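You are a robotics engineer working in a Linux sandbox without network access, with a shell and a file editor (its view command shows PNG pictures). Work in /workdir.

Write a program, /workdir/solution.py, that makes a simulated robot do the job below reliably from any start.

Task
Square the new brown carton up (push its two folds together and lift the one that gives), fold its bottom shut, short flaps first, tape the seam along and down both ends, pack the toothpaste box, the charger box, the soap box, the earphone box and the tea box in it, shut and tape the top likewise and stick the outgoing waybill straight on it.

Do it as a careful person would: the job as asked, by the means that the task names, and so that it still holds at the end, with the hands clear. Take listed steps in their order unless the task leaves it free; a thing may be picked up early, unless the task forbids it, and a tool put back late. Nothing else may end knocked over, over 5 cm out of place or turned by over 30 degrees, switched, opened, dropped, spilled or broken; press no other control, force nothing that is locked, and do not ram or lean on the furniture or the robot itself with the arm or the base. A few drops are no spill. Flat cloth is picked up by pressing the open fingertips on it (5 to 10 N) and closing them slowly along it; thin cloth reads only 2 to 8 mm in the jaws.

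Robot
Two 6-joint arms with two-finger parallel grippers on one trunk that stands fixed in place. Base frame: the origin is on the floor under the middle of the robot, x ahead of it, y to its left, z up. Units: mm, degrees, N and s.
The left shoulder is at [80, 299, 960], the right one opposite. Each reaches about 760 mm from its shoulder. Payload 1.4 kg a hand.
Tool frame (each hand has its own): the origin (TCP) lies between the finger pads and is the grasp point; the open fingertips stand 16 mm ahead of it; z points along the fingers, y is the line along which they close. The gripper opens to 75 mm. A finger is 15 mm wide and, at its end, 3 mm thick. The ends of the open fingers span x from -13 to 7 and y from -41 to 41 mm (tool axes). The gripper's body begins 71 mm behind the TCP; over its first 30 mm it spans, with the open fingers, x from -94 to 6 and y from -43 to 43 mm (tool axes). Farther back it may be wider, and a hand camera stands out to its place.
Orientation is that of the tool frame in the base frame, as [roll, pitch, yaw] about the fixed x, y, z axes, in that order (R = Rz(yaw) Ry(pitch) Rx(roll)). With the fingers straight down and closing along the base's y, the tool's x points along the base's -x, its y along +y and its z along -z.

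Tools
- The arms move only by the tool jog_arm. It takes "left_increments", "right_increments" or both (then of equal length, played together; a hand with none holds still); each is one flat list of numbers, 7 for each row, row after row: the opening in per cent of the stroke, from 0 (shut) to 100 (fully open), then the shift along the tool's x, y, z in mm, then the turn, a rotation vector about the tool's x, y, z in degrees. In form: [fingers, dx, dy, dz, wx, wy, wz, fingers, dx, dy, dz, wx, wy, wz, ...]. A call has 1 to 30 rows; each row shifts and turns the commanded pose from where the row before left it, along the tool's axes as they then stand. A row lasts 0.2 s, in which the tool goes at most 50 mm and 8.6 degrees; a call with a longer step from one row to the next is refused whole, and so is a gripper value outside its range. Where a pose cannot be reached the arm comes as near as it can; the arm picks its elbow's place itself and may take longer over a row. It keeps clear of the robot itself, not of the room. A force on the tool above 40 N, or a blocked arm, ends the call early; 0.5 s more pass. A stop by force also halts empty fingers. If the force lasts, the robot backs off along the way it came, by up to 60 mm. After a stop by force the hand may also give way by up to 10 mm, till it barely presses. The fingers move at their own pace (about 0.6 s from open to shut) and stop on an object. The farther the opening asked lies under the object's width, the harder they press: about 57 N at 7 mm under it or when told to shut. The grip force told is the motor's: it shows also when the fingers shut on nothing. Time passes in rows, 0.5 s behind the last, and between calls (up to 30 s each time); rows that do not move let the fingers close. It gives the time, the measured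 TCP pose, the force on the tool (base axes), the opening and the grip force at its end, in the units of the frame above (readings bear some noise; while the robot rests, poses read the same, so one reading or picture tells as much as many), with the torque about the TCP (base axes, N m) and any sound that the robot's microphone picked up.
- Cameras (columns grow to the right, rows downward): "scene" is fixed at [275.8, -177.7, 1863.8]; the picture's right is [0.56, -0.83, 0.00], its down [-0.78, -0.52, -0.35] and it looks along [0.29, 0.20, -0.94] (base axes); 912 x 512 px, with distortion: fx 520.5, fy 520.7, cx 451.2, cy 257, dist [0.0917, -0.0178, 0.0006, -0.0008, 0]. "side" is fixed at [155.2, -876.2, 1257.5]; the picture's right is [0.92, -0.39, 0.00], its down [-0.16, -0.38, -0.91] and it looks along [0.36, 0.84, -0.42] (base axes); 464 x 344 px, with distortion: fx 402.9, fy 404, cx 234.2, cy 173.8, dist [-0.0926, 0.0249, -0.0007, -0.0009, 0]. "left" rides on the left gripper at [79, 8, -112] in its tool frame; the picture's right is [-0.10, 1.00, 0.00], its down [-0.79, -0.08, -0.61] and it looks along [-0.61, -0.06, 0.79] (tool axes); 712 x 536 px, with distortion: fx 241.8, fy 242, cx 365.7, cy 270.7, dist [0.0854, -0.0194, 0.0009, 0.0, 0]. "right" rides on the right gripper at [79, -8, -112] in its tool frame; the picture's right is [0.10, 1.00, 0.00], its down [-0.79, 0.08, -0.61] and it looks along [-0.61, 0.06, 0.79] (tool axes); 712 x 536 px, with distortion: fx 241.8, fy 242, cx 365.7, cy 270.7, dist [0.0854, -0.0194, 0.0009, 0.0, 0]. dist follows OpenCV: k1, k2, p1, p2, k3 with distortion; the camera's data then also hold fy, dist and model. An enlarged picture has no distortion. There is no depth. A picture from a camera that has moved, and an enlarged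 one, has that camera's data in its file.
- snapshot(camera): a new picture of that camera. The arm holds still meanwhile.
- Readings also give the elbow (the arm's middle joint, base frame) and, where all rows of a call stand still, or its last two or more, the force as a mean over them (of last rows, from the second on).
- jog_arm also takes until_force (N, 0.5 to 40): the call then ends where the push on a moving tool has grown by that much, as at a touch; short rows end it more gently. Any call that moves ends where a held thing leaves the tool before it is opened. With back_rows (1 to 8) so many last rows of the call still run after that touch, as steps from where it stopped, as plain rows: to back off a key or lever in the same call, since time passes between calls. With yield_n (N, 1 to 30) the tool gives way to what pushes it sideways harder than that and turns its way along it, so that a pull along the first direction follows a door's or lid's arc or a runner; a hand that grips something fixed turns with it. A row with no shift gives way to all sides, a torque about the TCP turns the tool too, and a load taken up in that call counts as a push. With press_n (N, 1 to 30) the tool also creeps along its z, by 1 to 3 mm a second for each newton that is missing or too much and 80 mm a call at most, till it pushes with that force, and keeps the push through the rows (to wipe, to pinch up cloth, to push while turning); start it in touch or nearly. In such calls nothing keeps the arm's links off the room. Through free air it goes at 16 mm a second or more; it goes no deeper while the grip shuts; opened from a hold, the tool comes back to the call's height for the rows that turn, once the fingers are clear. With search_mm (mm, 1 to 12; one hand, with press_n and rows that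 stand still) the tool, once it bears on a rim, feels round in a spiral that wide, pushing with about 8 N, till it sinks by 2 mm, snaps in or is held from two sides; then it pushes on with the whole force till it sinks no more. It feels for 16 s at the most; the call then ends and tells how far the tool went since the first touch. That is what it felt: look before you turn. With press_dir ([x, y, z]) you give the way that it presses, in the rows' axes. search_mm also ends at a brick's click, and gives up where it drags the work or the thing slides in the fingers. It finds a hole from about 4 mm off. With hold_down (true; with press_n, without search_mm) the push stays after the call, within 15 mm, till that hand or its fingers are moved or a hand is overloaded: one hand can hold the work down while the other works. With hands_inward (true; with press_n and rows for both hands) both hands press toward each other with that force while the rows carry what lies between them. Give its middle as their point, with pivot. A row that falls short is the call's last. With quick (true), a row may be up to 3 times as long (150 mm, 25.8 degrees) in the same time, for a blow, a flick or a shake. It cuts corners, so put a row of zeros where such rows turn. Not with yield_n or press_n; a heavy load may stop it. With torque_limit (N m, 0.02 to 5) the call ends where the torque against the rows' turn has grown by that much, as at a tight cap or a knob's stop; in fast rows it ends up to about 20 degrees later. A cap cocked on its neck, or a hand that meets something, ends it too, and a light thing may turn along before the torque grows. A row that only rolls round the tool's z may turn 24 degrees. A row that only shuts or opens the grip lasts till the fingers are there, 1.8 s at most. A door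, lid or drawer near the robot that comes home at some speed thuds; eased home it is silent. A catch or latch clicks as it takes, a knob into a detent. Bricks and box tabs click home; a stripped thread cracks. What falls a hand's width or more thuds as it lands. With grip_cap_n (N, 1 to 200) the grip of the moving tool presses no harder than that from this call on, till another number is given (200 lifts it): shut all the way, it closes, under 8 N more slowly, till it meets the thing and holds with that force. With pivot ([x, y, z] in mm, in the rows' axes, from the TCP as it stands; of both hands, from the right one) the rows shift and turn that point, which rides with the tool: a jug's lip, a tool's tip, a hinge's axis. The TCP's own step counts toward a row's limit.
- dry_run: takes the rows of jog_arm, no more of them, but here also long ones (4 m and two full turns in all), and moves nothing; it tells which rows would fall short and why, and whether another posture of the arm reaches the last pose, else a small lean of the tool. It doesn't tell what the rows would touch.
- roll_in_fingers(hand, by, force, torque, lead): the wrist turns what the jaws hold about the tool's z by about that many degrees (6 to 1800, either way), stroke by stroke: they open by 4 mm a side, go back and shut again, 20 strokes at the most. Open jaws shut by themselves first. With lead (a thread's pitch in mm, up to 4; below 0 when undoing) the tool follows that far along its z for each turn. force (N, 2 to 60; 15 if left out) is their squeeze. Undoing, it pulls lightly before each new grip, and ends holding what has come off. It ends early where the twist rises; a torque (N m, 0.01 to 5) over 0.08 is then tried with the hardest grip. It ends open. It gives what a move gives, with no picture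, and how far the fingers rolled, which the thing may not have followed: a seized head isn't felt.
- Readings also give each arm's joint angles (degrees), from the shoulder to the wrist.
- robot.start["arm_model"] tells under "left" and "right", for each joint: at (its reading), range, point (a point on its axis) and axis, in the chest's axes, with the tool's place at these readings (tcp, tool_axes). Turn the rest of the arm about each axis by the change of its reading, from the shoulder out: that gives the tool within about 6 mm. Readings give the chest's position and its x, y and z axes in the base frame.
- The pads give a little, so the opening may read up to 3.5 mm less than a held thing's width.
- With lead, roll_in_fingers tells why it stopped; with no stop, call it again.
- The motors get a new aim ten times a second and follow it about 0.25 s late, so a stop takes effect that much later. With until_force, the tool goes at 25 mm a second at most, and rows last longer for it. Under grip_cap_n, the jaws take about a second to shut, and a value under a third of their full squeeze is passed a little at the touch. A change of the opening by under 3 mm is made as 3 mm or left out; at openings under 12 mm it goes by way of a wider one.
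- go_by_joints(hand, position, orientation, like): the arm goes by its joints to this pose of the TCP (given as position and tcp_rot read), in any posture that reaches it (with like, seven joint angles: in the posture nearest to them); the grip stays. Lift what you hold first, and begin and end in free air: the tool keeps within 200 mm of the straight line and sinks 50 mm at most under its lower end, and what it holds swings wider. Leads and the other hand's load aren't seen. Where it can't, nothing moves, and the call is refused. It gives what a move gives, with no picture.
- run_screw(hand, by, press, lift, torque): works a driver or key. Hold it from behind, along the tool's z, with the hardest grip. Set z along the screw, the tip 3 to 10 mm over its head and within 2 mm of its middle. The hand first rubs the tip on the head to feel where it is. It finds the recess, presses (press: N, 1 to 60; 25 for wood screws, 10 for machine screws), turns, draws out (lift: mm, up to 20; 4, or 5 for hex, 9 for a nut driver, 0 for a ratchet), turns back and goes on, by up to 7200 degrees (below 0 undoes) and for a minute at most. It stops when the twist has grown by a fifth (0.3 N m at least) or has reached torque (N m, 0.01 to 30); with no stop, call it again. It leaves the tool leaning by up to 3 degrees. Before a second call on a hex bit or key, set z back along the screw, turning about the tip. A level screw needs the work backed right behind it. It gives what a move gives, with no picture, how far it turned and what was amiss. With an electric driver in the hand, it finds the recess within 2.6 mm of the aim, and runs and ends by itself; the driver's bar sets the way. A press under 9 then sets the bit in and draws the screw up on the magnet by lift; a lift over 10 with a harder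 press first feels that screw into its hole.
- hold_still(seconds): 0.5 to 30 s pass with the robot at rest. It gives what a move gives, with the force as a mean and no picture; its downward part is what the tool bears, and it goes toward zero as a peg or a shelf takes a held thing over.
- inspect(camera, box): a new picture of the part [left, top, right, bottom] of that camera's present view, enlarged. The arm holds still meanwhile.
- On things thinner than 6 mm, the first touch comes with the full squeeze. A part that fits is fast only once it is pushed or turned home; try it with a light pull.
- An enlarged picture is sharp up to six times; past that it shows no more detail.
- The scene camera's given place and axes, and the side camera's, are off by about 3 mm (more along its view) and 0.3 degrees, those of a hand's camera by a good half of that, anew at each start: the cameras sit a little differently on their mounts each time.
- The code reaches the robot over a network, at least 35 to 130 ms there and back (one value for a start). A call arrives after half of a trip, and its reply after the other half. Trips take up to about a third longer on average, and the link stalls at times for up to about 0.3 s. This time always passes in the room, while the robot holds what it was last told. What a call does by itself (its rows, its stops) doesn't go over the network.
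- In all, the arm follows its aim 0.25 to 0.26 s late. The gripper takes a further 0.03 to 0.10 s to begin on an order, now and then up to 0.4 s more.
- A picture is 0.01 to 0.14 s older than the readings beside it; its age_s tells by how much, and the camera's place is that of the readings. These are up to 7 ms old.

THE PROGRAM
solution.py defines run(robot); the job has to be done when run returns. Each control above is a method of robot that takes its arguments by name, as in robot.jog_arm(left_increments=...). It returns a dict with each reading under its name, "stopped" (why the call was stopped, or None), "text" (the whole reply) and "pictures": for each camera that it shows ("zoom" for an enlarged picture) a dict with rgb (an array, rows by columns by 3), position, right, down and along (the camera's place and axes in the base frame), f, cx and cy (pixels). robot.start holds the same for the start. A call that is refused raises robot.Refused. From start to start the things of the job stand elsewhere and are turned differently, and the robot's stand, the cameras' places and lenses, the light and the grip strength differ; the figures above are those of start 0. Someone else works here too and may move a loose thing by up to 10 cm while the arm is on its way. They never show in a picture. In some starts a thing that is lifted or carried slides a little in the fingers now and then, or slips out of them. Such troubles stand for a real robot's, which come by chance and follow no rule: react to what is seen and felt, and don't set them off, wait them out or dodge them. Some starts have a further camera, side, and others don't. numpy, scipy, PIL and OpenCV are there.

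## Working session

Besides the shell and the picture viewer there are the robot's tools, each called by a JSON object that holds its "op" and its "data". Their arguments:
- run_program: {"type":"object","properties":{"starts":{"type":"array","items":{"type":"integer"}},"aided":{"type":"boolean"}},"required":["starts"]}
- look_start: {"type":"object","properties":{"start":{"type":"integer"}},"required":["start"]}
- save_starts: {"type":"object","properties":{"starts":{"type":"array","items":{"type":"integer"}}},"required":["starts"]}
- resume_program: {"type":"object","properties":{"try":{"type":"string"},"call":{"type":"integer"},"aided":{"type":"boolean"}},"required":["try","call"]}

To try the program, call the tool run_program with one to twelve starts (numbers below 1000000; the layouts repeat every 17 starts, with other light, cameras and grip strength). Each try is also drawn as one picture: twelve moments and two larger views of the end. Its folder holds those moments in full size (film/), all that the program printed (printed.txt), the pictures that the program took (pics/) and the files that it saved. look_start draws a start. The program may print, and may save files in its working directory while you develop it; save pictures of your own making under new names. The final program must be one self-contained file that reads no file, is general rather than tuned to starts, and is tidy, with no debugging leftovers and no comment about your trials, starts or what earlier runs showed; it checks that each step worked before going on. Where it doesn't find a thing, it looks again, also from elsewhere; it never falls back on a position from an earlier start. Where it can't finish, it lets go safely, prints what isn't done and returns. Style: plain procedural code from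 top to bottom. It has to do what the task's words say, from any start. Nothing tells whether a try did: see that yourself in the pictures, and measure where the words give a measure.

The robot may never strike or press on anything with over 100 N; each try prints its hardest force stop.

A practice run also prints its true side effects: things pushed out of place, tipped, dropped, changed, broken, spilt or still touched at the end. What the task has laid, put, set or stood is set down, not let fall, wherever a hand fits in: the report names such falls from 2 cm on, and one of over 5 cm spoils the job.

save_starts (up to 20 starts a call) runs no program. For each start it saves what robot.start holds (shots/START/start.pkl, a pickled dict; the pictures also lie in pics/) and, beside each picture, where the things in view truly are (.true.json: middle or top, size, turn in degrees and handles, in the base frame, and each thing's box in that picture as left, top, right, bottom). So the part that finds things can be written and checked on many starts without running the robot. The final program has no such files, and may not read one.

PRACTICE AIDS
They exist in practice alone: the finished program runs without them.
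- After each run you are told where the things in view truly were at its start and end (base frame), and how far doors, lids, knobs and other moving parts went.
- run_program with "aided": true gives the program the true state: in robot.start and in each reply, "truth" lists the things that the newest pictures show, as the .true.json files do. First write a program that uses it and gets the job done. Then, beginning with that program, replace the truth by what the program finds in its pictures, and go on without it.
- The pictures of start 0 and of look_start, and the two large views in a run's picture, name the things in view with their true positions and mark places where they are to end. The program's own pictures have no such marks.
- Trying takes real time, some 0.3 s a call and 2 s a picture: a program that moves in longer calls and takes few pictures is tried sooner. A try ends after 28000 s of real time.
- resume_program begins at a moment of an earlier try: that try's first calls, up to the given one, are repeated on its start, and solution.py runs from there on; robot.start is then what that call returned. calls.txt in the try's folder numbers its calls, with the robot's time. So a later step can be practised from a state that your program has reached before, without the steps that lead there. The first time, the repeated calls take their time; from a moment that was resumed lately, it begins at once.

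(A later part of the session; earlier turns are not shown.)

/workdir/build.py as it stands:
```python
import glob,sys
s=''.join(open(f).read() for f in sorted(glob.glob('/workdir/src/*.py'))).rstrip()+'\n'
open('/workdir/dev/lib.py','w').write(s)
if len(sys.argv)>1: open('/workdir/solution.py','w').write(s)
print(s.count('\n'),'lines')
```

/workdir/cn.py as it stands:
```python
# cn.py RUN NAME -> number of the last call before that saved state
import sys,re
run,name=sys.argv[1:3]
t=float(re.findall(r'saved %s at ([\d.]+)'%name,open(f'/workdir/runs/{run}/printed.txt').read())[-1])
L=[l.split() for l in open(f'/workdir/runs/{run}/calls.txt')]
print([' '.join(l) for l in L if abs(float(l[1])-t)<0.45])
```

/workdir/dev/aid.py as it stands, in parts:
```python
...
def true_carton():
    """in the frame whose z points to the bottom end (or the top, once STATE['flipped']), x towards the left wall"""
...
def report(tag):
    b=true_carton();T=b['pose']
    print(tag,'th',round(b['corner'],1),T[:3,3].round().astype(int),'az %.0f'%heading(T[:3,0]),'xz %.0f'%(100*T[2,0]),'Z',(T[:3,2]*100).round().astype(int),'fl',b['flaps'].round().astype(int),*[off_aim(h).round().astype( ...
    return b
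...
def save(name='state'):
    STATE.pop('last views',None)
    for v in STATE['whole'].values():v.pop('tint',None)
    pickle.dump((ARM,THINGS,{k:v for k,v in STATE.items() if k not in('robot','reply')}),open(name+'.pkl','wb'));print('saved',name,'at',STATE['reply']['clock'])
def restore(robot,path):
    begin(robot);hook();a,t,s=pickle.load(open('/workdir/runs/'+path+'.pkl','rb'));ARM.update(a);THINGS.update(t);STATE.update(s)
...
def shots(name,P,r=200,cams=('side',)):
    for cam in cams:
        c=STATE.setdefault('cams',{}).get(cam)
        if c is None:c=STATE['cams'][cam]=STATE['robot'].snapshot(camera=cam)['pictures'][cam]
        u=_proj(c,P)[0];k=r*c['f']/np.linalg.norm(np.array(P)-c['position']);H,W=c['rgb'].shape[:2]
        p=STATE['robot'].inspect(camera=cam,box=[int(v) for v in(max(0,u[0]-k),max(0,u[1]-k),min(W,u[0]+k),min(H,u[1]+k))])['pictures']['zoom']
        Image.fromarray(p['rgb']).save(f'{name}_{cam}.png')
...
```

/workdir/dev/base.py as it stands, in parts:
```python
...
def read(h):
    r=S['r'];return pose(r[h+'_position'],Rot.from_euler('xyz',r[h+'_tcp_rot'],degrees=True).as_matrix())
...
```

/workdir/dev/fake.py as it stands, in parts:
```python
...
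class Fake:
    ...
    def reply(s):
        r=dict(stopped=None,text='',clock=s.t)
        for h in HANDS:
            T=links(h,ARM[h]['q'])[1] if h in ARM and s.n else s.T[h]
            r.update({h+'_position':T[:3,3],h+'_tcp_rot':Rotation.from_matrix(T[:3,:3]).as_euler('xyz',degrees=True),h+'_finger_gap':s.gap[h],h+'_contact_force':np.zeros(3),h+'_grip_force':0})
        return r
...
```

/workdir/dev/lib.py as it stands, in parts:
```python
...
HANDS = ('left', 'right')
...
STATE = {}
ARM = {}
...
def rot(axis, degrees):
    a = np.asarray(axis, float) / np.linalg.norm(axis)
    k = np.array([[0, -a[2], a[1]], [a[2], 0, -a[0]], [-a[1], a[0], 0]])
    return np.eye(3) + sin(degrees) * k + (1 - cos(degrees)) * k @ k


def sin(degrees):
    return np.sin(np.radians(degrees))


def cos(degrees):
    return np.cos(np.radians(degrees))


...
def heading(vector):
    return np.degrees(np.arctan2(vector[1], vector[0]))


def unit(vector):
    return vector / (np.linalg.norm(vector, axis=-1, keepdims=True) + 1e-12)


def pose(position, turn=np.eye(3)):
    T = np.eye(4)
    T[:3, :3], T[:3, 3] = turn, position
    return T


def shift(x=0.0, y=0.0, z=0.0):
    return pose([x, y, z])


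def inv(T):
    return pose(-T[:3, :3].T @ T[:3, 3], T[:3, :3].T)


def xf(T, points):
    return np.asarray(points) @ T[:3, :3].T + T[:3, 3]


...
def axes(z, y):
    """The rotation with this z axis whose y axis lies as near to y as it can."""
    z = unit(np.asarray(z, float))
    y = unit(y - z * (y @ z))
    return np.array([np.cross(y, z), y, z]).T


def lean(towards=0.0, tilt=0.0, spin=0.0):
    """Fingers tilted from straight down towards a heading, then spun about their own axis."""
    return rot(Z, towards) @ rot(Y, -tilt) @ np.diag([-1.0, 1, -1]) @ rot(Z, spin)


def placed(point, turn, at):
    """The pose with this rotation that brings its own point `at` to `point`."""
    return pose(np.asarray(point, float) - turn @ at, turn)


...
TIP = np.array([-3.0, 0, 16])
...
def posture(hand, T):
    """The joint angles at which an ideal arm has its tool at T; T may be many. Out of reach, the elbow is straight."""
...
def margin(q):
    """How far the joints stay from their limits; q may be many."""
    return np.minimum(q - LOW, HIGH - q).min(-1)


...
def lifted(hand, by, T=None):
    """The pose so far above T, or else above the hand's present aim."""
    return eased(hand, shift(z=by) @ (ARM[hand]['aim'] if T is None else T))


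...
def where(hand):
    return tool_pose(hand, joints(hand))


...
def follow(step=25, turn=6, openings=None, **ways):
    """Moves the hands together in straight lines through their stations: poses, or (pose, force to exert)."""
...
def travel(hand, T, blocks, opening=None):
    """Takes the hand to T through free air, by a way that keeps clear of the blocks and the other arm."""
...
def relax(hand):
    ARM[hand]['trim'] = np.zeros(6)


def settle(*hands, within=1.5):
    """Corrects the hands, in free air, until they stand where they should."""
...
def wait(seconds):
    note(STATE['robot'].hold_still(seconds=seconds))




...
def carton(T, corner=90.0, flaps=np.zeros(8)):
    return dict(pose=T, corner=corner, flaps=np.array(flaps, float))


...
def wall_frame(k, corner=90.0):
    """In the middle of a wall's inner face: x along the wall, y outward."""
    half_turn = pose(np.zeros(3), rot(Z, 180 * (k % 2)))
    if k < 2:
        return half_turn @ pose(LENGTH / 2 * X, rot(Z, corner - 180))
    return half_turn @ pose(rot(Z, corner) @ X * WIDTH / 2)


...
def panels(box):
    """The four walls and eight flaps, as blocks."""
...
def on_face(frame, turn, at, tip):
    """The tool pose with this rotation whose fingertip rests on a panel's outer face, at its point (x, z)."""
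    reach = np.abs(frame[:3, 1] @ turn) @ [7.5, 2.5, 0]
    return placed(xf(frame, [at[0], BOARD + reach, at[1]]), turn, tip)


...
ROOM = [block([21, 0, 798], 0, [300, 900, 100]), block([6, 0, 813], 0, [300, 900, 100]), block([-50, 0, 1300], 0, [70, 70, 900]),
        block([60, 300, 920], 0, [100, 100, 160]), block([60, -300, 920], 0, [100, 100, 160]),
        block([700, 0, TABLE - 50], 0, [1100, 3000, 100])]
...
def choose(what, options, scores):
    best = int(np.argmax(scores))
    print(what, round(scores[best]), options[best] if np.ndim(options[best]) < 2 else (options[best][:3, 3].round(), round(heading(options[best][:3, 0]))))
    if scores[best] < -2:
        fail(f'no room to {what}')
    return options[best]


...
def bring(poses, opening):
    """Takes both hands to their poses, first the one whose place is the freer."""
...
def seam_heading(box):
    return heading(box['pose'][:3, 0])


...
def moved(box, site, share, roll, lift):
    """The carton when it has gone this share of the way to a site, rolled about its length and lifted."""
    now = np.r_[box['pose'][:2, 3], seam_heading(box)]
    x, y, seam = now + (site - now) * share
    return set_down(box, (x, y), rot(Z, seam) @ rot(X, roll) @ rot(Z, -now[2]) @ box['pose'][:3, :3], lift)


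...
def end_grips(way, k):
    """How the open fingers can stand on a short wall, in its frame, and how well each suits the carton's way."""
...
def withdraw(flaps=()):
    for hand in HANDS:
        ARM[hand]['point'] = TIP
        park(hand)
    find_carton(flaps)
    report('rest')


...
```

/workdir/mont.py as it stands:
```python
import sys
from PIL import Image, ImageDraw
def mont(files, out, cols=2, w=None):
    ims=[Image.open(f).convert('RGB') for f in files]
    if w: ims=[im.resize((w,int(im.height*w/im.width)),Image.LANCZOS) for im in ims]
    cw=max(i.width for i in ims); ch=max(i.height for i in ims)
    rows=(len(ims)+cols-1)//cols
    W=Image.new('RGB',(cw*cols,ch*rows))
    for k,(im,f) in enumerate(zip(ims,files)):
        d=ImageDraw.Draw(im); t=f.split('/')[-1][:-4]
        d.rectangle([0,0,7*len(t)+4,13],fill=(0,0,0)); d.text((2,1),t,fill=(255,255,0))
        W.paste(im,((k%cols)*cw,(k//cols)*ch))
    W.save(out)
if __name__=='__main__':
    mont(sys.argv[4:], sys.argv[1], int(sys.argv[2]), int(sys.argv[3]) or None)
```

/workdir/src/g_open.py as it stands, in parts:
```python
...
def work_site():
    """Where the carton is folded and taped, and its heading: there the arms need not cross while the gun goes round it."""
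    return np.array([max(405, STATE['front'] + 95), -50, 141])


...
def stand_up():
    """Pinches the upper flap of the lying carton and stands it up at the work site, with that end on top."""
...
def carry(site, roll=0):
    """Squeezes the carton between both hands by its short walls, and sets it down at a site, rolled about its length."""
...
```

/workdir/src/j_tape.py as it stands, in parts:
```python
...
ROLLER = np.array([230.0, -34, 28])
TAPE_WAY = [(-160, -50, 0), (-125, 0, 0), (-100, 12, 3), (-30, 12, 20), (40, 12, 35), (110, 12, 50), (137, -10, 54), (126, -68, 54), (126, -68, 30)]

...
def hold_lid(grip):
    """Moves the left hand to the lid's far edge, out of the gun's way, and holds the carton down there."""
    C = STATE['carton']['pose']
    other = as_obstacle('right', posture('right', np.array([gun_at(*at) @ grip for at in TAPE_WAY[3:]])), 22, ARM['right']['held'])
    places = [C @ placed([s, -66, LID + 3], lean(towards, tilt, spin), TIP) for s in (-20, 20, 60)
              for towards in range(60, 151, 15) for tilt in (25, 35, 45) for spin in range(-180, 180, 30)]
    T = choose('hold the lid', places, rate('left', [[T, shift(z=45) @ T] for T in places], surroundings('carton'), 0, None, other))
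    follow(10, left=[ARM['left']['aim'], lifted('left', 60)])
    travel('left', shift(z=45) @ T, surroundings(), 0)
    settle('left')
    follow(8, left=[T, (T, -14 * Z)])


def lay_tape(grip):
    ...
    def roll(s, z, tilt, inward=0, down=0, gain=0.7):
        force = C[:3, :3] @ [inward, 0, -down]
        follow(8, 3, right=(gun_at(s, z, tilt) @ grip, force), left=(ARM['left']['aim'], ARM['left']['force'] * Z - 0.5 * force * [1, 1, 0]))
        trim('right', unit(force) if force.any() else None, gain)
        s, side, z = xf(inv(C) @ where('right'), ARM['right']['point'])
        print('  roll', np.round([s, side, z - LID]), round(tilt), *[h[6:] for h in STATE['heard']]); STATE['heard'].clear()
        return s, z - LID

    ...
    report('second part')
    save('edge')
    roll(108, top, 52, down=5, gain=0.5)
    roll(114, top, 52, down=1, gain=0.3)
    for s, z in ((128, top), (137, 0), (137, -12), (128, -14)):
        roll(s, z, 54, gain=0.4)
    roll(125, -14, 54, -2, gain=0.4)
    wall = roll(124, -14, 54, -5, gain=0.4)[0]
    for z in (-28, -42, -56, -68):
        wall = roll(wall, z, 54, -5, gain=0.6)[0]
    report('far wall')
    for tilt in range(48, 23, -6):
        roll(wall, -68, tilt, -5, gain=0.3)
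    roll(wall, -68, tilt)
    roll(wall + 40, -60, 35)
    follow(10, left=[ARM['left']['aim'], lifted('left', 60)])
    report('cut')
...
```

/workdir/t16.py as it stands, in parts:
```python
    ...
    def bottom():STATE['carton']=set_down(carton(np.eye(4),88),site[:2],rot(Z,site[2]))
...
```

```bash
cd /workdir; cat >> src/g_open.py <<'E'


def turn_over():
    """Lays the carton on its side with the open end towards the robot, and stands it up on its taped bottom."""
    site = np.array([work_site()[0] + 45, -10, 94])
    carry(site)
    save('turned')
    carry(site - [30, 0, 0], 90)
    box = STATE['carton']
    STATE['carton'] = carton(box['pose'] @ pose(np.zeros(3), rot(X, 180)), 180 - box['corner'], box['flaps'][[5, 4, 7, 6, 1, 0, 3, 2]])
    STATE['flipped'] = True
    save('rolled')
    stand_up()
E
python3 - <<'E'
s=open('/workdir/src/j_tape.py').read()
a=s.index("    for z in (-28, -42, -56, -68):");b=s.index("    follow(10, left=[ARM['left']['aim'], lifted('left', 60)])\n    report('cut')")
s=s[:a]+'''    for z in (-28, -42, -54, -64):
        wall = roll(wall, z, 54, -5, gain=0.6)[0]
    report('far wall')
    relax('right')
    for at in ((wall + 5, -60, 54), (150, -50, 45), (185, -20, 35), (200, 15, 30), (200, 50, 30)):
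        roll(*at, gain=0)
'''+s[b:]
s=s.replace("(126, -68, 54), (126, -68, 30)]","(126, -64, 54), (200, 15, 30)]")
open('/workdir/src/j_tape.py','w').write(s)
E
python3 build.py; cat > solution.py <<'E'
import sys; sys.path.insert(0,'/workdir/dev')
from aid import *
def run(robot):
    restore(robot,'085_start0/taped')
    turn_over()
    save('upright')
E
```

```text
1703 lines
```

{"op": "resume_program", "data": {"try": "085_start0", "call": 476, "aided": true}}

```text
start 0: the program crashed; ended at 746 s after 87 calls; force stops 0; side effects: none; picture: runs/088_start0/film.png
truly, at the start (base frame, mm): new brown carton middle [505.0, 99.0, 752.0], turned -68.0 degrees; toothpaste box middle [484.0, 305.0, 767.0], turned -7.0 degrees; new brown carton inside top [463.0, 82.0, 828.0], turned -68.0 degrees; charger box middle [617.0, 342.0, 767.0], turned -9.0 degrees; soap box middle [493.0, 398.0, 765.0], turned 154.0 degrees; earphone box middle [725.0, 379.0, 764.0], turned 6.0 degrees; tea box middle [676.0, 196.0, 770.0], turned 105.0 degrees; outgoing waybill middle [545.0, -448.0, 825.0], turned -69.0 degrees; new brown carton front bottom flap middle [422.0, 66.0, 752.0], turned to 0.0 degrees (shut 90.0, open 0.0); new brown carton left bottom flap middle [413.0, 100.0, 758.0], turned to 0.0 degrees (shut 90.0, open 0.0); new brown carton back bottom flap middle [478.0, -74.0, 761.0], turned to 0.0 degrees (shut 90.0, open 0.0); new brown carton left wall middle [492.0, 131.0, 758.0], turned to 2.0 degrees (shut 90.0, open 0.0); new brown carton right bottom flap middle [495.0, -105.0, 754.0], turned to -0.0 degrees (shut 90.0, open 0.0); door lever middle [189.0, 572.0, 1021.0], turned to -0.0 degrees (shut 0.0, open 40.0);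 new brown carton left top flap middle [571.0, 163.0, 758.0], turned to 0.0 degrees (shut 90.0, open 0.0); new brown carton back wall middle [560.0, -41.0, 761.0], turned to 178.0 degrees (shut 90.0, open 0.0)
truly, at the end (base frame, mm): new brown carton middle [319.0, 109.0, 864.0], turned 9.0 degrees; toothpaste box middle [484.0, 305.0, 767.0], turned -7.0 degrees; new brown carton inside top [388.0, 165.0, 860.0], turned 9.0 degrees; charger box middle [617.0, 342.0, 767.0], turned -9.0 degrees; soap box middle [493.0, 398.0, 765.0], turned 154.0 degrees; earphone box middle [725.0, 379.0, 764.0], turned 6.0 degrees; tea box middle [676.0, 196.0, 770.0], turned 105.0 degrees; outgoing waybill middle [545.0, -448.0, 825.0], turned -69.0 degrees; new brown carton right bottom flap middle [393.0, 166.0, 937.0], turned to 92.2 degrees (shut 90.0, open 0.0); new brown carton front bottom flap middle [349.0, 165.0, 862.0], turned to 90.2 degrees (shut 90.0, open 0.0); door lever middle [189.0, 572.0, 1021.0], turned to -0.0 degrees (shut 0.0, open 40.0); new brown carton right wall middle [400.0, 122.0, 975.0], turned to 87.4 degrees (shut 90.0, open 0.0); new brown carton back bottom flap middle [425.0, 176.0, 865.0], turned to 90.4 degrees (shut 90.0, open 0.0); blue tape gun middle [405.0, -308.0, 779.0], turned -69.0 degrees; new brown carton right top flap middle [412.0, 38.0, 975.0], turned to 0.2 degrees (shut 90.0, open 0.0); new brown carton front top flap middle [332.0, 21.0, 864.0], turned to -0.4 degrees (shut 90.0, open 0.0)
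truly, parts that move: new brown carton front bottom flap turns from 90 (shut) to 0 (open) degrees: 0 at the start, 0 to 90.3 on the way, 90.2 at the end; new brown carton left bottom flap turns from 90 (shut) to 0 (open) degrees: 0 at the start, 0 to 90.7 on the way, 90.6 at the end; new brown carton back bottom flap turns from 90 (shut) to 0 (open) degrees: 0 at the start, 0 to 90.4 on the way, 90.4 at the end; new brown carton left wall turns from 90 (shut) to 0 (open) degrees: 2 at the start, 2 to 87.5 on the way, 87.4 at the end; new brown carton right bottom flap turns from 90 (shut) to 0 (open) degrees: -0 at the start, -0 to 92.6 on the way, 92.2 at the end; door lever turns from 0 (shut) to 40 (open) degrees: -0 at the start, -0 to -0 on the way, -0 at the end; new brown carton left top flap turns from 90 (shut) to 0 (open) degrees: 0 at the start, 0 to 1 on the way, 0.9 at the end; new brown carton back wall turns from 90 (shut) to 0 (open) degrees: 178 at the start, 92.5 to 178 on the way, 92.6 at the end
 34
  found [516.  -5.] 92.4 87.5 [90. 90. 90. 90.  0.  0.  0.  0.] 0.98
rest th 87.4 [523   0 875] az 93 xz -0 Z [  0   0 100] fl [90 92 90 90  1  0  0 -2] [-3 -1 -2] [-1  2  1] give 4 5
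saved turned at 673.8
take the carton by its ends 32 (array([-22.,  23.,  13.]), 34)
take the carton by its ends 30 (array([31., 19.,  8.]), -41)
near th 87.4 [524   1 876] az 93 xz 0 Z [  0   0 100] fl [90 92 90 90  1  0  0 -2] [2 1 2] [-2  2  2] give 3 10
squeezed th 87.5 [526   4 876] az 93 xz 0 Z [  0   0 100] fl [90 92 90 90  1  0  0 -2] [0 0 0] [-2  0 -2] give 37 30
carried th 87.5 [524   3 899] az 94 xz 1 Z [  3  -1 100] fl [90 92 90 90  1  0  0 -2] [-4 -1 -3] [-1 -1 -6] give 39 32
carried th 87.4 [487   3 879] az 97 xz 3 Z [  1  -3 100] fl [90 92 90 90  1  0  0 -2] [-4 -1  3] [ 0 -1  0] give 38 32
carried th 87.4 [466   9 875] az 97 xz -0 Z [  0   0 100] fl [90 92 90 90  1  0  0 -2] [-12 -24  18] [-16  23  12] give 3 3
carried th 87.4 [466   9 875] az 97 xz 0 Z [  0   0 100] fl [90 92 90 90  1  0  0 -2] [  1 -29  24] [-5 27 20] give 13 17
carried th 87.4 [471  10 875] az 98 xz 0 Z [  0   0 100] fl [90 92 90 90  1  0  0 -2] [ 31 -32  73] [18 31 58] give 78 68
carried th 87.4 [484  12 874] az 97 xz 0 Z [  0   0 100] fl [90 92 90 90  1  0  0 -2] [ 39 -30  91] [27 33 81] give 135 126
  found [440.  81.] 97.4 87.5 [90. 90. 90. 90.  0.  0.  0.  0.] 0.56
  found [440.  84.] 98.1 87.7 [90. 90. 90. 90.  0.  0.  0.  0.] 0.61
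  found [441.  84.] 98.5 87.6 [90. 90. 90. 90.  0.  0.  0.  0.] 0.33
  found [382.  47.] 8.4 87.0 [90. 90. 90. 90.  0.  0.  0.  0.] 0.5
Traceback (most recent call last):
  File "solution.py", line 5, in run
    turn_over()
    ~~~~~~~~~^^
  File "/workdir/dev/lib.py", line 1282, in turn_over
    carry(site - [30, 0, 0], 90)
    ~~~~~^^^^^^^^^^^^^^^^^^^^^^^
  File "/workdir/dev/lib.py", line 1274, in carry
    withdraw()
    ~~~~~~~~^^
  File "/workdir/dev/lib.py", line 1436, in withdraw
    find_carton(flaps)
    ~~~~~~~~~~~^^^^^^^
  File "/workdir/dev/lib.py", line 831, in find_carton
    fail('the carton is not to be seen as it should stand')
    ~~~~^^^^^^^^^^^^^^^^^^^^^^^^^^^^^^^^^^^^^^^^^^^^^^^^^^^
  File "/workdir/dev/lib.py", line 104, in fail
    raise RuntimeError(why)
RuntimeError: the carton is not to be seen as it should stand
```

```bash
cd /workdir; cut -c1-170 runs/088_start0/printed.txt | head -14; ls runs/088_start0/film; cd runs/088_start0/film; python3 /workdir/mont.py /workdir/view/m.png 3 520 $(ls | tail -6)
```

```text
take the carton by its ends 31 (array([-0., 23., 28.]), 90)
take the carton by its ends 31 (array([13., 15.,  8.]), -63)
near th 87.5 [423 -37 876] az 152 xz -0 Z [  0   0 100] fl [91 93 90 90  1  0  0 -2] [ 0  1 -1] [ 0 -1 13] give 1 12
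squeezed th 87.5 [423 -37 877] az 152 xz 1 Z [  1  -1 100] fl [91 92 90 90  1  0  0 -2] [ 2  1 -1] [2 2 7] give 64 32
carried th 87.5 [422 -36 878] az 152 xz 2 Z [  2  -1 100] fl [91 92 90 90  1  0  0 -2] [2 3 1] [1 2 5] give 64 33
carried th 87.5 [443 -20 879] az 138 xz 3 Z [  3  -2 100] fl [90 92 90 90  1  0  0 -2] [ 2 -2  2] [2 0 1] give 56 34
carried th 87.5 [466  -6 878] az 124 xz 3 Z [  2  -2 100] fl [90 92 90 90  1  0  0 -2] [ 1 -2 -2] [3 1 0] give 48 36
carried th 87.5 [493   1 878] az 110 xz 3 Z [  1  -2 100] fl [90 92 90 90  1  0  0 -2] [-1 -3 -1] [ 2 -1 -1] give 35 38
carried th 87.5 [521   0 876] az 94 xz 0 Z [  0   0 100] fl [90 92 90 90  1  0  0 -2] [-1 -1 -1] [3 0 0] give 35 34
carried th 87.5 [522  -1 876] az 94 xz -0 Z [  0   0 100] fl [90 92 90 90  1  0  0 -2] [ 1 -2 -1] [ 1 -1 -1] give 33 34
  found [516.  -5.] 92.4 87.5 [90. 90. 90. 90.  0.  0.  0.  0.] 0.98
rest th 87.4 [523   0 875] az 93 xz -0 Z [  0   0 100] fl [90 92 90 90  1  0  0 -2] [-3 -1 -2] [-1  2  1] give 4 5
saved turned at 673.8
take the carton by its ends 32 (array([-22.,  23.,  13.]), 34)
00_589s.png
01_651s.png
02_655s.png
03_657s.png
04_660s.png
05_663s.png
06_687s.png
07_692s.png
08_696s.png
09_698s.png
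10_702s.png
11_746s.png
```

View /workdir/view/m.png

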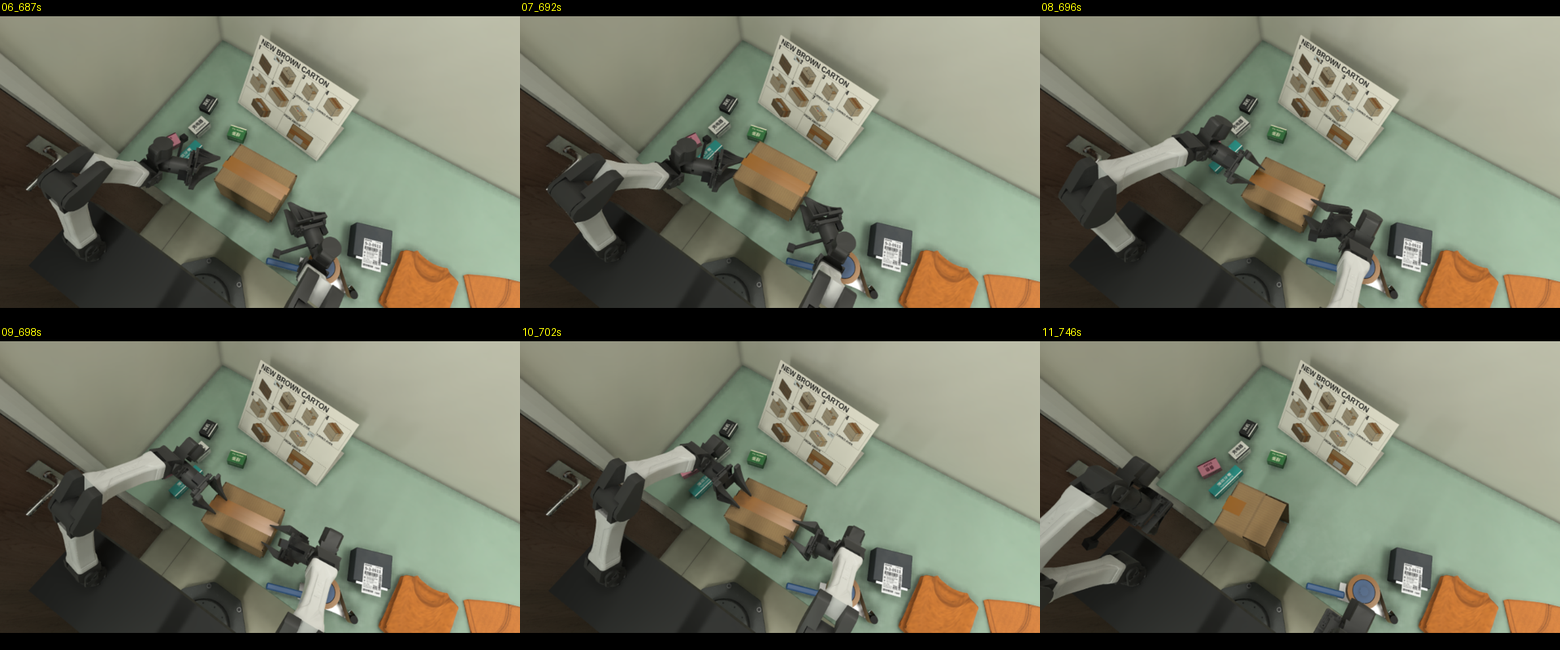

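```bash
cd /workdir; python3 cn.py 088_start0 turned; cat > solution.py <<'E'
import sys; sys.path.insert(0,'/workdir/dev')
from aid import *
def run(robot):
    restore(robot,'088_start0/turned')
    def rep(tag):
        b=true_carton();T=b['pose'];tips=[xf(inv(T),xf(where(h),TIP)).round().astype(int) for h in HANDS]
        print(tag,'%.1f'%STATE['reply']['clock'],T[:3,3].round().astype(int),'az %.0f'%heading(T[:3,0]),(T[:3,2]*100).round().astype(int),*tips,*[np.round(STATE['reply'][h+'_contact_force']).astype(int) for h in HANDS])
    for force,slant,flips in ((9,30,None),(16,30,None)):
        box=STATE['carton'];site=np.r_[box['pose'][:2,3],seam_heading(box)]
        way=[box]+[moved(box,site,1,r,28) for r in (0,10,20,30)]
        grips={}
        for k,h in enumerate(HANDS):
            g,sc=end_grips(way,k);sc[96:]=-99;sc[1::2]=-99
            grips[h]=choose('grip',g,sc);print((box['pose']@wall_frame(k)@grips[h])[:3,:3].T.round(2).tolist())
        def holding(box, gap, force=0):
            walls = {hand: box['pose'] @ wall_frame(k, box['corner']) for k, hand in enumerate(HANDS)}
            return {hand: (wall @ shift(0, gap) @ grips[hand], -force * wall[:3, 1]) for hand, wall in walls.items()}
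        bring({hand: T for hand, (T, _) in holding(way[0], 22).items()}, 73)
        follow(6, **holding(way[0], -2));rep('touch')
        follow(8, **holding(way[0], -4, force));rep('sq')
        follow(12, **holding(way[1], -4, force));rep('up')
        for i in range(2):wait(1.5);rep('hold')
        shots('a%d'%force,box['pose'][:3,3],200,('scene','side'))
        for b in way[2:]+[way[1]]:follow(12,4, **holding(b, -4, force));rep('roll')
        follow(12, **holding(way[0], -4, force));follow(8, **holding(way[0], 0));follow(12, **holding(way[0], 25))
        withdraw()
E
```

```text
['510 673.8 s jog_arm', '511 673.9 s inspect', '512 674.2 s snapshot']
```

{"op": "resume_program", "data": {"try": "088_start0", "call": 512, "aided": true}}

```text
start 0: the program ran to its end; ended at 760 s after 86 calls; force stops 0; side effects: none; picture: runs/089_start0/film.png
truly, at the start (base frame, mm): new brown carton middle [505.0, 99.0, 752.0], turned -68.0 degrees; toothpaste box middle [484.0, 305.0, 767.0], turned -7.0 degrees; new brown carton inside top [463.0, 82.0, 828.0], turned -68.0 degrees; charger box middle [617.0, 342.0, 767.0], turned -9.0 degrees; soap box middle [493.0, 398.0, 765.0], turned 154.0 degrees; earphone box middle [725.0, 379.0, 764.0], turned 6.0 degrees; tea box middle [676.0, 196.0, 770.0], turned 105.0 degrees; outgoing waybill middle [545.0, -448.0, 825.0], turned -69.0 degrees; new brown carton front bottom flap middle [422.0, 66.0, 752.0], turned to 0.0 degrees (shut 90.0, open 0.0); new brown carton left bottom flap middle [413.0, 100.0, 758.0], turned to 0.0 degrees (shut 90.0, open 0.0); new brown carton back bottom flap middle [478.0, -74.0, 761.0], turned to 0.0 degrees (shut 90.0, open 0.0); new brown carton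 left wall middle [492.0, 131.0, 758.0], turned to 2.0 degrees (shut 90.0, open 0.0); new brown carton right bottom flap middle [495.0, -105.0, 754.0], turned to -0.0 degrees (shut 90.0, open 0.0); door lever middle [189.0, 572.0, 1021.0], turned to -0.0 degrees (shut 0.0, open 40.0); new brown carton left top flap middle [571.0, 163.0, 758.0], turned to 0.0 degrees (shut 90.0, open 0.0); new brown carton back wall middle [560.0, -41.0, 761.0], turned to 178.0 degrees (shut 90.0, open 0.0)
truly, at the end (base frame, mm): new brown carton middle [431.0, -19.0, 876.0], turned -76.0 degrees; toothpaste box middle [484.0, 305.0, 767.0], turned -7.0 degrees; new brown carton inside top [506.0, -1.0, 921.0], turned -76.0 degrees; charger box middle [617.0, 342.0, 767.0], turned -9.0 degrees; soap box middle [493.0, 398.0, 765.0], turned 154.0 degrees; earphone box middle [725.0, 379.0, 764.0], turned 6.0 degrees; tea box middle [676.0, 196.0, 770.0], turned 105.0 degrees; outgoing waybill middle [545.0, -448.0, 825.0], turned -69.0 degrees; door lever middle [189.0, 572.0, 1021.0], turned to -0.0 degrees (shut 0.0, open 40.0); blue tape gun middle [405.0, -308.0, 779.0], turned -69.0 degrees; new brown carton left wall middle [481.0, 104.0, 876.0], turned to 87.4 degrees (shut 90.0, open 0.0); new brown carton left bottom flap middle [488.0, 67.0, 923.0], turned to 90.2 degrees (shut 90.0, open 0.0); new brown carton front bottom flap middle [469.0, -10.0, 927.0], turned to 90.1 degrees (shut 90.0, open 0.0); new brown carton right wall middle [533.0, -113.0, 876.0], turned to 87.4 degrees (shut 90.0, open 0.0); new brown carton right bottom flap middle [526.0, -76.0, 922.0], turned to 92.2 degrees (shut 90.0, open 0.0); door middle [-100.0, 572.0, 999.0], turned to 0.0 degrees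 (shut 0.0, open 100.0)
truly, parts that move: new brown carton front bottom flap turns from 90 (shut) to 0 (open) degrees: 0 at the start, 0 to 90.3 on the way, 90.1 at the end; new brown carton left bottom flap turns from 90 (shut) to 0 (open) degrees: 0 at the start, 0 to 90.6 on the way, 90.2 at the end; new brown carton back bottom flap turns from 90 (shut) to 0 (open) degrees: 0 at the start, 0 to 90.3 on the way, 90 at the end; new brown carton left wall turns from 90 (shut) to 0 (open) degrees: 2 at the start, 2 to 87.5 on the way, 87.4 at the end; new brown carton right bottom flap turns from 90 (shut) to 0 (open) degrees: -0 at the start, -0 to 92.6 on the way, 92.2 at the end; door lever turns from 0 (shut) to 40 (open) degrees: -0 at the start, -0 to -0 on the way, -0 at the end; new brown carton left top flap turns from 90 (shut) to 0 (open) degrees: 0 at the start, 0 to 1 on the way, 0.9 at the end; new brown carton back wall turns from 90 (shut) to 0 (open) degrees: 178 at the start, 92.5 to 178 on the way, 92.6 at the end
, [0.29, -0.85, -0.43]]
grip 32 (array([ 7., 20.,  7.]), -39)
[[-0.63, 0.47, 0.61], [0.71, 0.03, 0.71], [0.32, 0.88, -0.35]]
touch 686.3 [524   1 876] az 93 [  0   0 100] [113   7  -1] [-125   11   -2] [ 4  4 -2] [ 1 -3  1]
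sq 688.1 [522   0 877] az 95 [  0  -2 100] [110   3  -4] [-121   12   -2] [ 1 10 -2] [ -1 -12   1]
up 689.6 [521   0 879] az 95 [  1  -3 100] [109   0  21] [-121   11   25] [-1  9 -2] [  1 -11  -1]
hold 691.9 [521   0 879] az 95 [  1  -3 100] [109   0  21] [-121   11   26] [ 0 10 -2] [  0 -11  -2]
hold 694.2 [521   0 879] az 95 [  1  -3 100] [109   0  21] [-121   11   26] [-1  9 -2] [  2 -11  -1]
roll 696.5 [522   1 880] az 96 [  0  -5 100] [109   0  36] [-121   14   36] [-4  9  1] [ -2 -10  -2]
roll 698.0 [517   1 878] az 98 [  1  -2 100] [107  -5  46] [-122   14   47] [-9  8  1] [-4 -9  0]
roll 699.4 [514   1 880] az 96 [  4  -1 100] [107  -5  49] [-121    8   47] [-9  7  0] [ -6 -10  -1]
roll 701.8 [516   0 875] az 96 [  0   0 100] [106  -2  61] [-122    5   28] [ 5 13  5] [  2 -12   2]
  found [508.  -5.] 95.5 87.7 [90. 90. 90. 90.  0.  0.  0.  0.] 0.98
rest th 87.4 [516   0 875] az 96 xz -0 Z [  0   0 100] fl [90 92 90 90  1  0  0 -2] [-2 -2 -2] [-2  2  1] give 5 4
grip 30 (array([-5., 23.,  3.]), 34)
[[0.7, 0.57, -0.43], [0.5, 0.05, 0.87], [0.51, -0.82, -0.25]]
grip 32 (array([10., 20.,  3.]), -31)
[[-0.88, 0.42, 0.22], [0.26, 0.02, 0.97], [0.4, 0.91, -0.13]]
touch 728.9 [516   3 876] az 96 [  0   0 100] [108   5   3] [-125   10    1] [-2  1  3] [ 4  0 -3]
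sq 731.4 [517   2 876] az 96 [  0   0 100] [103   9   4] [-118   12    1] [-2 17  1] [ -1 -15   1]
up 732.8 [515   2 900] az 97 [  2  -1 100] [104   9   5] [-118   12    2] [-2 14 -4] [  6 -16  -3]
hold 735.1 [516   2 900] az 97 [  2  -1 100] [104   9   5] [-118   12    1] [-2 15 -4] [  5 -16  -4]
hold 737.4 [516   1 900] az 97 [  2  -1 100] [104   9   5] [-118   12    1] [-2 15 -2] [  4 -16  -4]
roll 739.5 [512   0 912] az 99 [20  0 98] [104   2   7] [-118   12   -1] [-2 13 -3] [  5 -14  -6]
roll 741.0 [499  -1 882] az 103 [  1  -6 100] [103 -12  43] [-116    5   45] [-2 13 -4] [  6 -15  -4]
roll 742.5 [496  -3 885] az 105 [  2  -9 100] [102 -11  44] [-116    3   47] [-10  14   0] [  0 -15  -2]
roll 744.9 [502 -13 876] az 111 [  0   0 100] [102 -12  39] [-116    6   35] [-5 16  6] [  5 -14   2]
  found [499. -11.] 103.3 87.8 [90. 90. 90. 90.  0.  0.  0.  0.] 0.96
rest th 87.4 [507  -5 875] az 103 xz -0 Z [  0   0 100] fl [90 92 90 90  1  0  0 -2] [-2 -1  0] [-2  3  0] give 4 5
```

```bash
cd /workdir; head -3 runs/089_start0/printed.txt; python3 mont.py view/m.png 2 700 runs/089_start0/a9_scene.png runs/089_start0/a9_side.png runs/089_start0/a16_scene.png runs/089_start0/a16_side.png
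```

```text
grip 32 (array([-5., 20.,  9.]), -131)
[[-0.41, -0.52, 0.75], [-0.87, -0.04, -0.5], [0.29, -0.85, -0.43]]
grip 32 (array([ 7., 20.,  7.]), -39)
```

View /workdir/view/m.png

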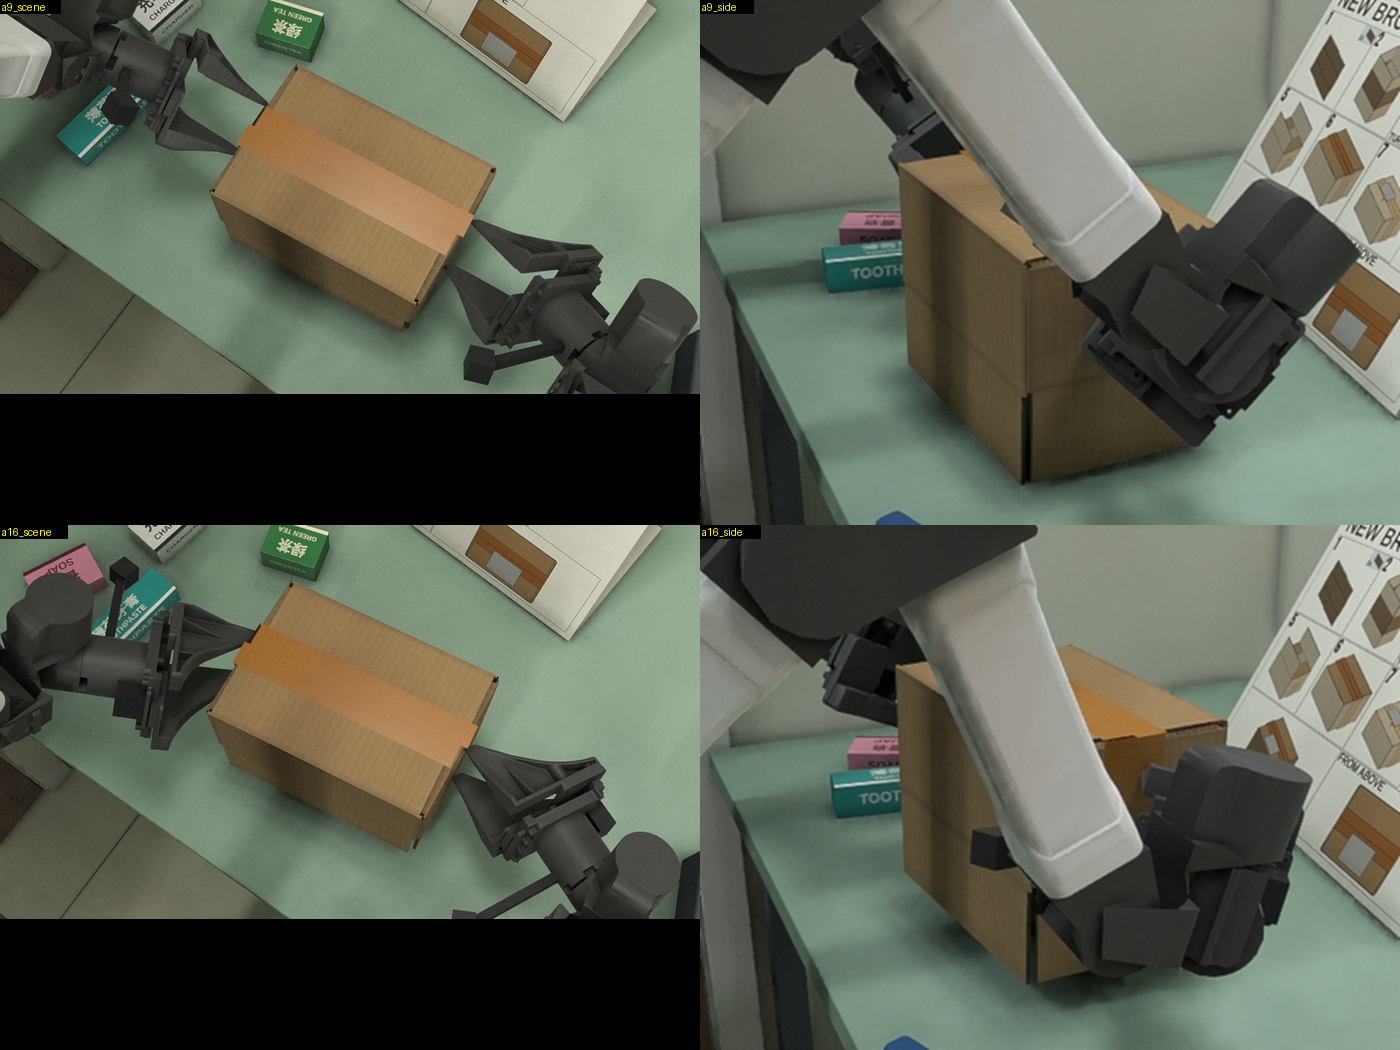

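```bash
cd /workdir; cat > solution.py <<'E'
import sys; sys.path.insert(0,'/workdir/dev')
from aid import *
def run(robot):
    restore(robot,'088_start0/turned')
    way=-1
    for name,R,op,tip in (('straight',lean(0,8),0,TIP),('+x edge 30',lean(0,30),0,TIP),('-x edge 25',lean(-40,25,115)@rot(Z,0),0,TIP),('outer 30',lean(-20,30,90),0,TIP),
                      ('open straight',lean(0,10),73,TIP),('open +x 30',lean(0,30),73,TIP),('pad edge 35',lean(-90,35,-90)@np.eye(3),100,None)):
        b=true_carton();C=b['pose']@shift();c=C[:3,3]-[7,4,0]
        if name.startswith('-x'):R=lean(-80,28,180) if margin(posture('left',placed(c+[0,0,54],lean(-80,28,180),TIP)))>3 else lean(-120,28,180)
        P=c+[-20,0,56]
        if tip is None:
            tip=max((TIP+37*Y,TIP-37*Y),key=lambda t:(R@t)[2]);P=c+[0,85,56]
        T=placed(P,R,tip);ARM['left']['point']=tip
        try:travel('left',shift(z=35)@T,ROOM+panels(b),op)
        except RuntimeError as e:print(name,e);continue
        settle('left');follow(8,left=[T,(T,-9*Z)])
        p0=xf(where('left'),tip);c0=true_carton()['pose'][:3,3]
        follow(8,left=[(shift(25*way,0)@T,-9*Z+2*way*X)])
        print(name,'tip',(xf(where('left'),tip)-p0).round(),'carton',(true_carton()['pose'][:3,3]-c0).round(),'z',p0[2].round(),(R[2]*100).round())
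        follow(8,left=[shift(25*way,0)@T,shift(25*way,0,40)@T]);way=-way
E
```

```text
(no output)
```

{"op": "resume_program", "data": {"try": "088_start0", "call": 512, "aided": true}}

```text
start 0: the program ran to its end; ended at 701 s after 34 calls; force stops 0; side effects: none; picture: runs/090_start0/film.png
truly, at the start (base frame, mm): new brown carton middle [505.0, 99.0, 752.0], turned -68.0 degrees; toothpaste box middle [484.0, 305.0, 767.0], turned -7.0 degrees; new brown carton inside top [463.0, 82.0, 828.0], turned -68.0 degrees; charger box middle [617.0, 342.0, 767.0], turned -9.0 degrees; soap box middle [493.0, 398.0, 765.0], turned 154.0 degrees; earphone box middle [725.0, 379.0, 764.0], turned 6.0 degrees; tea box middle [676.0, 196.0, 770.0], turned 105.0 degrees; outgoing waybill middle [545.0, -448.0, 825.0], turned -69.0 degrees; new brown carton front bottom flap middle [422.0, 66.0, 752.0], turned to 0.0 degrees (shut 90.0, open 0.0); new brown carton left bottom flap middle [413.0, 100.0, 758.0], turned to 0.0 degrees (shut 90.0, open 0.0); new brown carton back bottom flap middle [478.0, -74.0, 761.0], turned to 0.0 degrees (shut 90.0, open 0.0); new brown carton left wall middle [492.0, 131.0, 758.0], turned to 2.0 degrees (shut 90.0, open 0.0); new brown carton right bottom flap middle [495.0, -105.0, 754.0], turned to -0.0 degrees (shut 90.0, open 0.0); door lever middle [189.0, 572.0, 1021.0], turned to -0.0 degrees (shut 0.0, open 40.0); new brown carton left top flap middle [571.0, 163.0, 758.0], turned to 0.0 degrees (shut 90.0, open 0.0); new brown carton back wall middle [560.0, -41.0, 761.0], turned to 178.0 degrees (shut 90.0, open 0.0)
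truly, at the end (base frame, mm): new brown carton middle [467.0, 0.0, 876.0], turned -87.0 degrees; toothpaste box middle [484.0, 305.0, 767.0], turned -7.0 degrees; new brown carton inside top [544.0, 4.0, 921.0], turned -87.0 degrees; charger box middle [617.0, 342.0, 767.0], turned -9.0 degrees; soap box middle [493.0, 398.0, 765.0], turned 154.0 degrees; earphone box middle [725.0, 379.0, 764.0], turned 6.0 degrees; tea box middle [676.0, 196.0, 770.0], turned 105.0 degrees; outgoing waybill middle [545.0, -448.0, 825.0], turned -69.0 degrees; new brown carton front bottom flap middle [505.0, 2.0, 927.0], turned to 90.3 degrees (shut 90.0, open 0.0); new brown carton back bottom flap middle [583.0, 0.0, 927.0], turned to 90.2 degrees (shut 90.0, open 0.0); new brown carton left bottom flap middle [539.0, 75.0, 923.0], turned to 90.3 degrees (shut 90.0, open 0.0); new brown carton right bottom flap middle [549.0, -73.0, 922.0], turned to 92.2 degrees (shut 90.0, open 0.0); new brown carton back wall middle [621.0, 2.0, 876.0], turned to 92.6 degrees (shut 90.0, open 0.0); new brown carton left wall middle [538.0, 113.0, 876.0], turned to 87.4 degrees (shut 90.0, open 0.0); new brown carton right wall middle [550.0, -111.0, 876.0], turned to 87.4 degrees (shut 90.0, open 0.0); new brown carton front top flap middle [466.0, 0.0, 788.0], turned to -2.0 degrees (shut 90.0, open 0.0)
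truly, parts that move: new brown carton front bottom flap turns from 90 (shut) to 0 (open) degrees: 0 at the start, 0 to 90.3 on the way, 90.3 at the end; new brown carton left bottom flap turns from 90 (shut) to 0 (open) degrees: 0 at the start, 0 to 90.4 on the way, 90.3 at the end; new brown carton back bottom flap turns from 90 (shut) to 0 (open) degrees: 0 at the start, 0 to 90.3 on the way, 90.2 at the end; new brown carton left wall turns from 90 (shut) to 0 (open) degrees: 2 at the start, 2 to 87.4 on the way, 87.4 at the end; new brown carton right bottom flap turns from 90 (shut) to 0 (open) degrees: -0 at the start, -0 to 92.3 on the way, 92.2 at the end; door lever turns from 0 (shut) to 40 (open) degrees: -0 at the start, -0 to -0 on the way, -0 at the end; new brown carton left top flap turns from 90 (shut) to 0 (open) degrees: 0 at the start, 0 to 0 on the way, 0 at the end; new brown carton back wall turns from 90 (shut) to 0 (open) degrees: 178 at the start, 92.6 to 178 on the way, 92.6 at the end
straight the left arm cannot reach [491.  -4. 982.]
+x edge 30 tip [-23.  -1.  -0.] carton [-20.  -1.   1.] z 931.0 [-50.   0. -87.]
-x edge 25 the left arm cannot reach [498.   1. 982.]
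outer 30 tip [23.  3. -0.] carton [21.  1. -0.] z 925.0 [ -0.  50. -87.]
open straight the left arm cannot reach [511.  -3. 982.]
open +x 30 the left arm cannot reach [506.  -3. 979.]
pad edge 35 the left arm cannot reach [534. 121. 958.]
```

```bash
cd /workdir; cat > solution.py <<'E'
import sys; sys.path.insert(0,'/workdir/dev')
from aid import *
def run(robot):
    restore(robot,'088_start0/turned')
    def rep(tag):
        b=true_carton();T=b['pose'];tips=[xf(inv(T),xf(where(h),TIP)).round().astype(int) for h in HANDS]
        return '%s z%d'%(tag,T[2,3])+str((T[:2,2]*100).round().astype(int))+str(tips[0][1:])+str(tips[1][1:])
    for force,slant,down,op,spin in ((9,30,60,0,0),(9,30,60,73,0),(16,30,60,73,0),(9,30,60,73,180),(9,15,60,73,0),(9,30,0,73,0),(9,30,60,0,90)):
        b=true_carton();box={**b,'pose':shift(-7,-4)@b['pose']};STATE['carton']=box;site=np.r_[box['pose'][:2,3],seam_heading(box)]
        way=[box,moved(box,site,1,0,25)]
        grips={}
        for k,h in enumerate(HANDS):
            W=box['pose']@wall_frame(k);d=W[:3,:3].T@(box['pose'][:3,:3]@[0,-cos(down),-sin(down)]);d=unit(d*[1,0,1])
            R=axes(d*sin(slant)-Y*cos(slant),np.cross(Y,d));R=R if R[1,0]<0 else R@rot(Z,180)
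            opts=[R@rot(Z,spin)] if spin!=90 else [R@rot(Z,90),R@rot(Z,-90)]
            opts=[on_face(np.eye(4),r,(0,0),TIP) for r in opts];grips[h]=max(opts,key=lambda g:margin(posture(h,W@g)))
        def holding(box, gap, force=0):
            walls = {hand: box['pose'] @ wall_frame(k, box['corner']) for k, hand in enumerate(HANDS)}
            return {hand: (wall @ shift(0, gap) @ grips[hand], -force * wall[:3, 1]) for hand, wall in walls.items()}
        m=[round(margin(posture(h,T))) for h,(T,_) in holding(box,0).items()]
        if min(m)<2:print(force,slant,down,op,spin,'margin',m);continue
        bring({hand: T for hand, (T, _) in holding(way[0], 22).items()}, op)
        follow(6, **holding(way[0], -2))
        follow(8, **holding(way[0], -4, force));o=[rep('sq')]
        follow(8, **holding(way[1], -4, force));o.append(rep('up'))
        wait(2);o.append(rep('hold'));print(force,slant,down,op,spin,*o)
        follow(12, **holding(way[0], -4, force));follow(8, **holding(way[0], 0));follow(12, **holding(way[0], 25))
E
```

```text
(no output)
```

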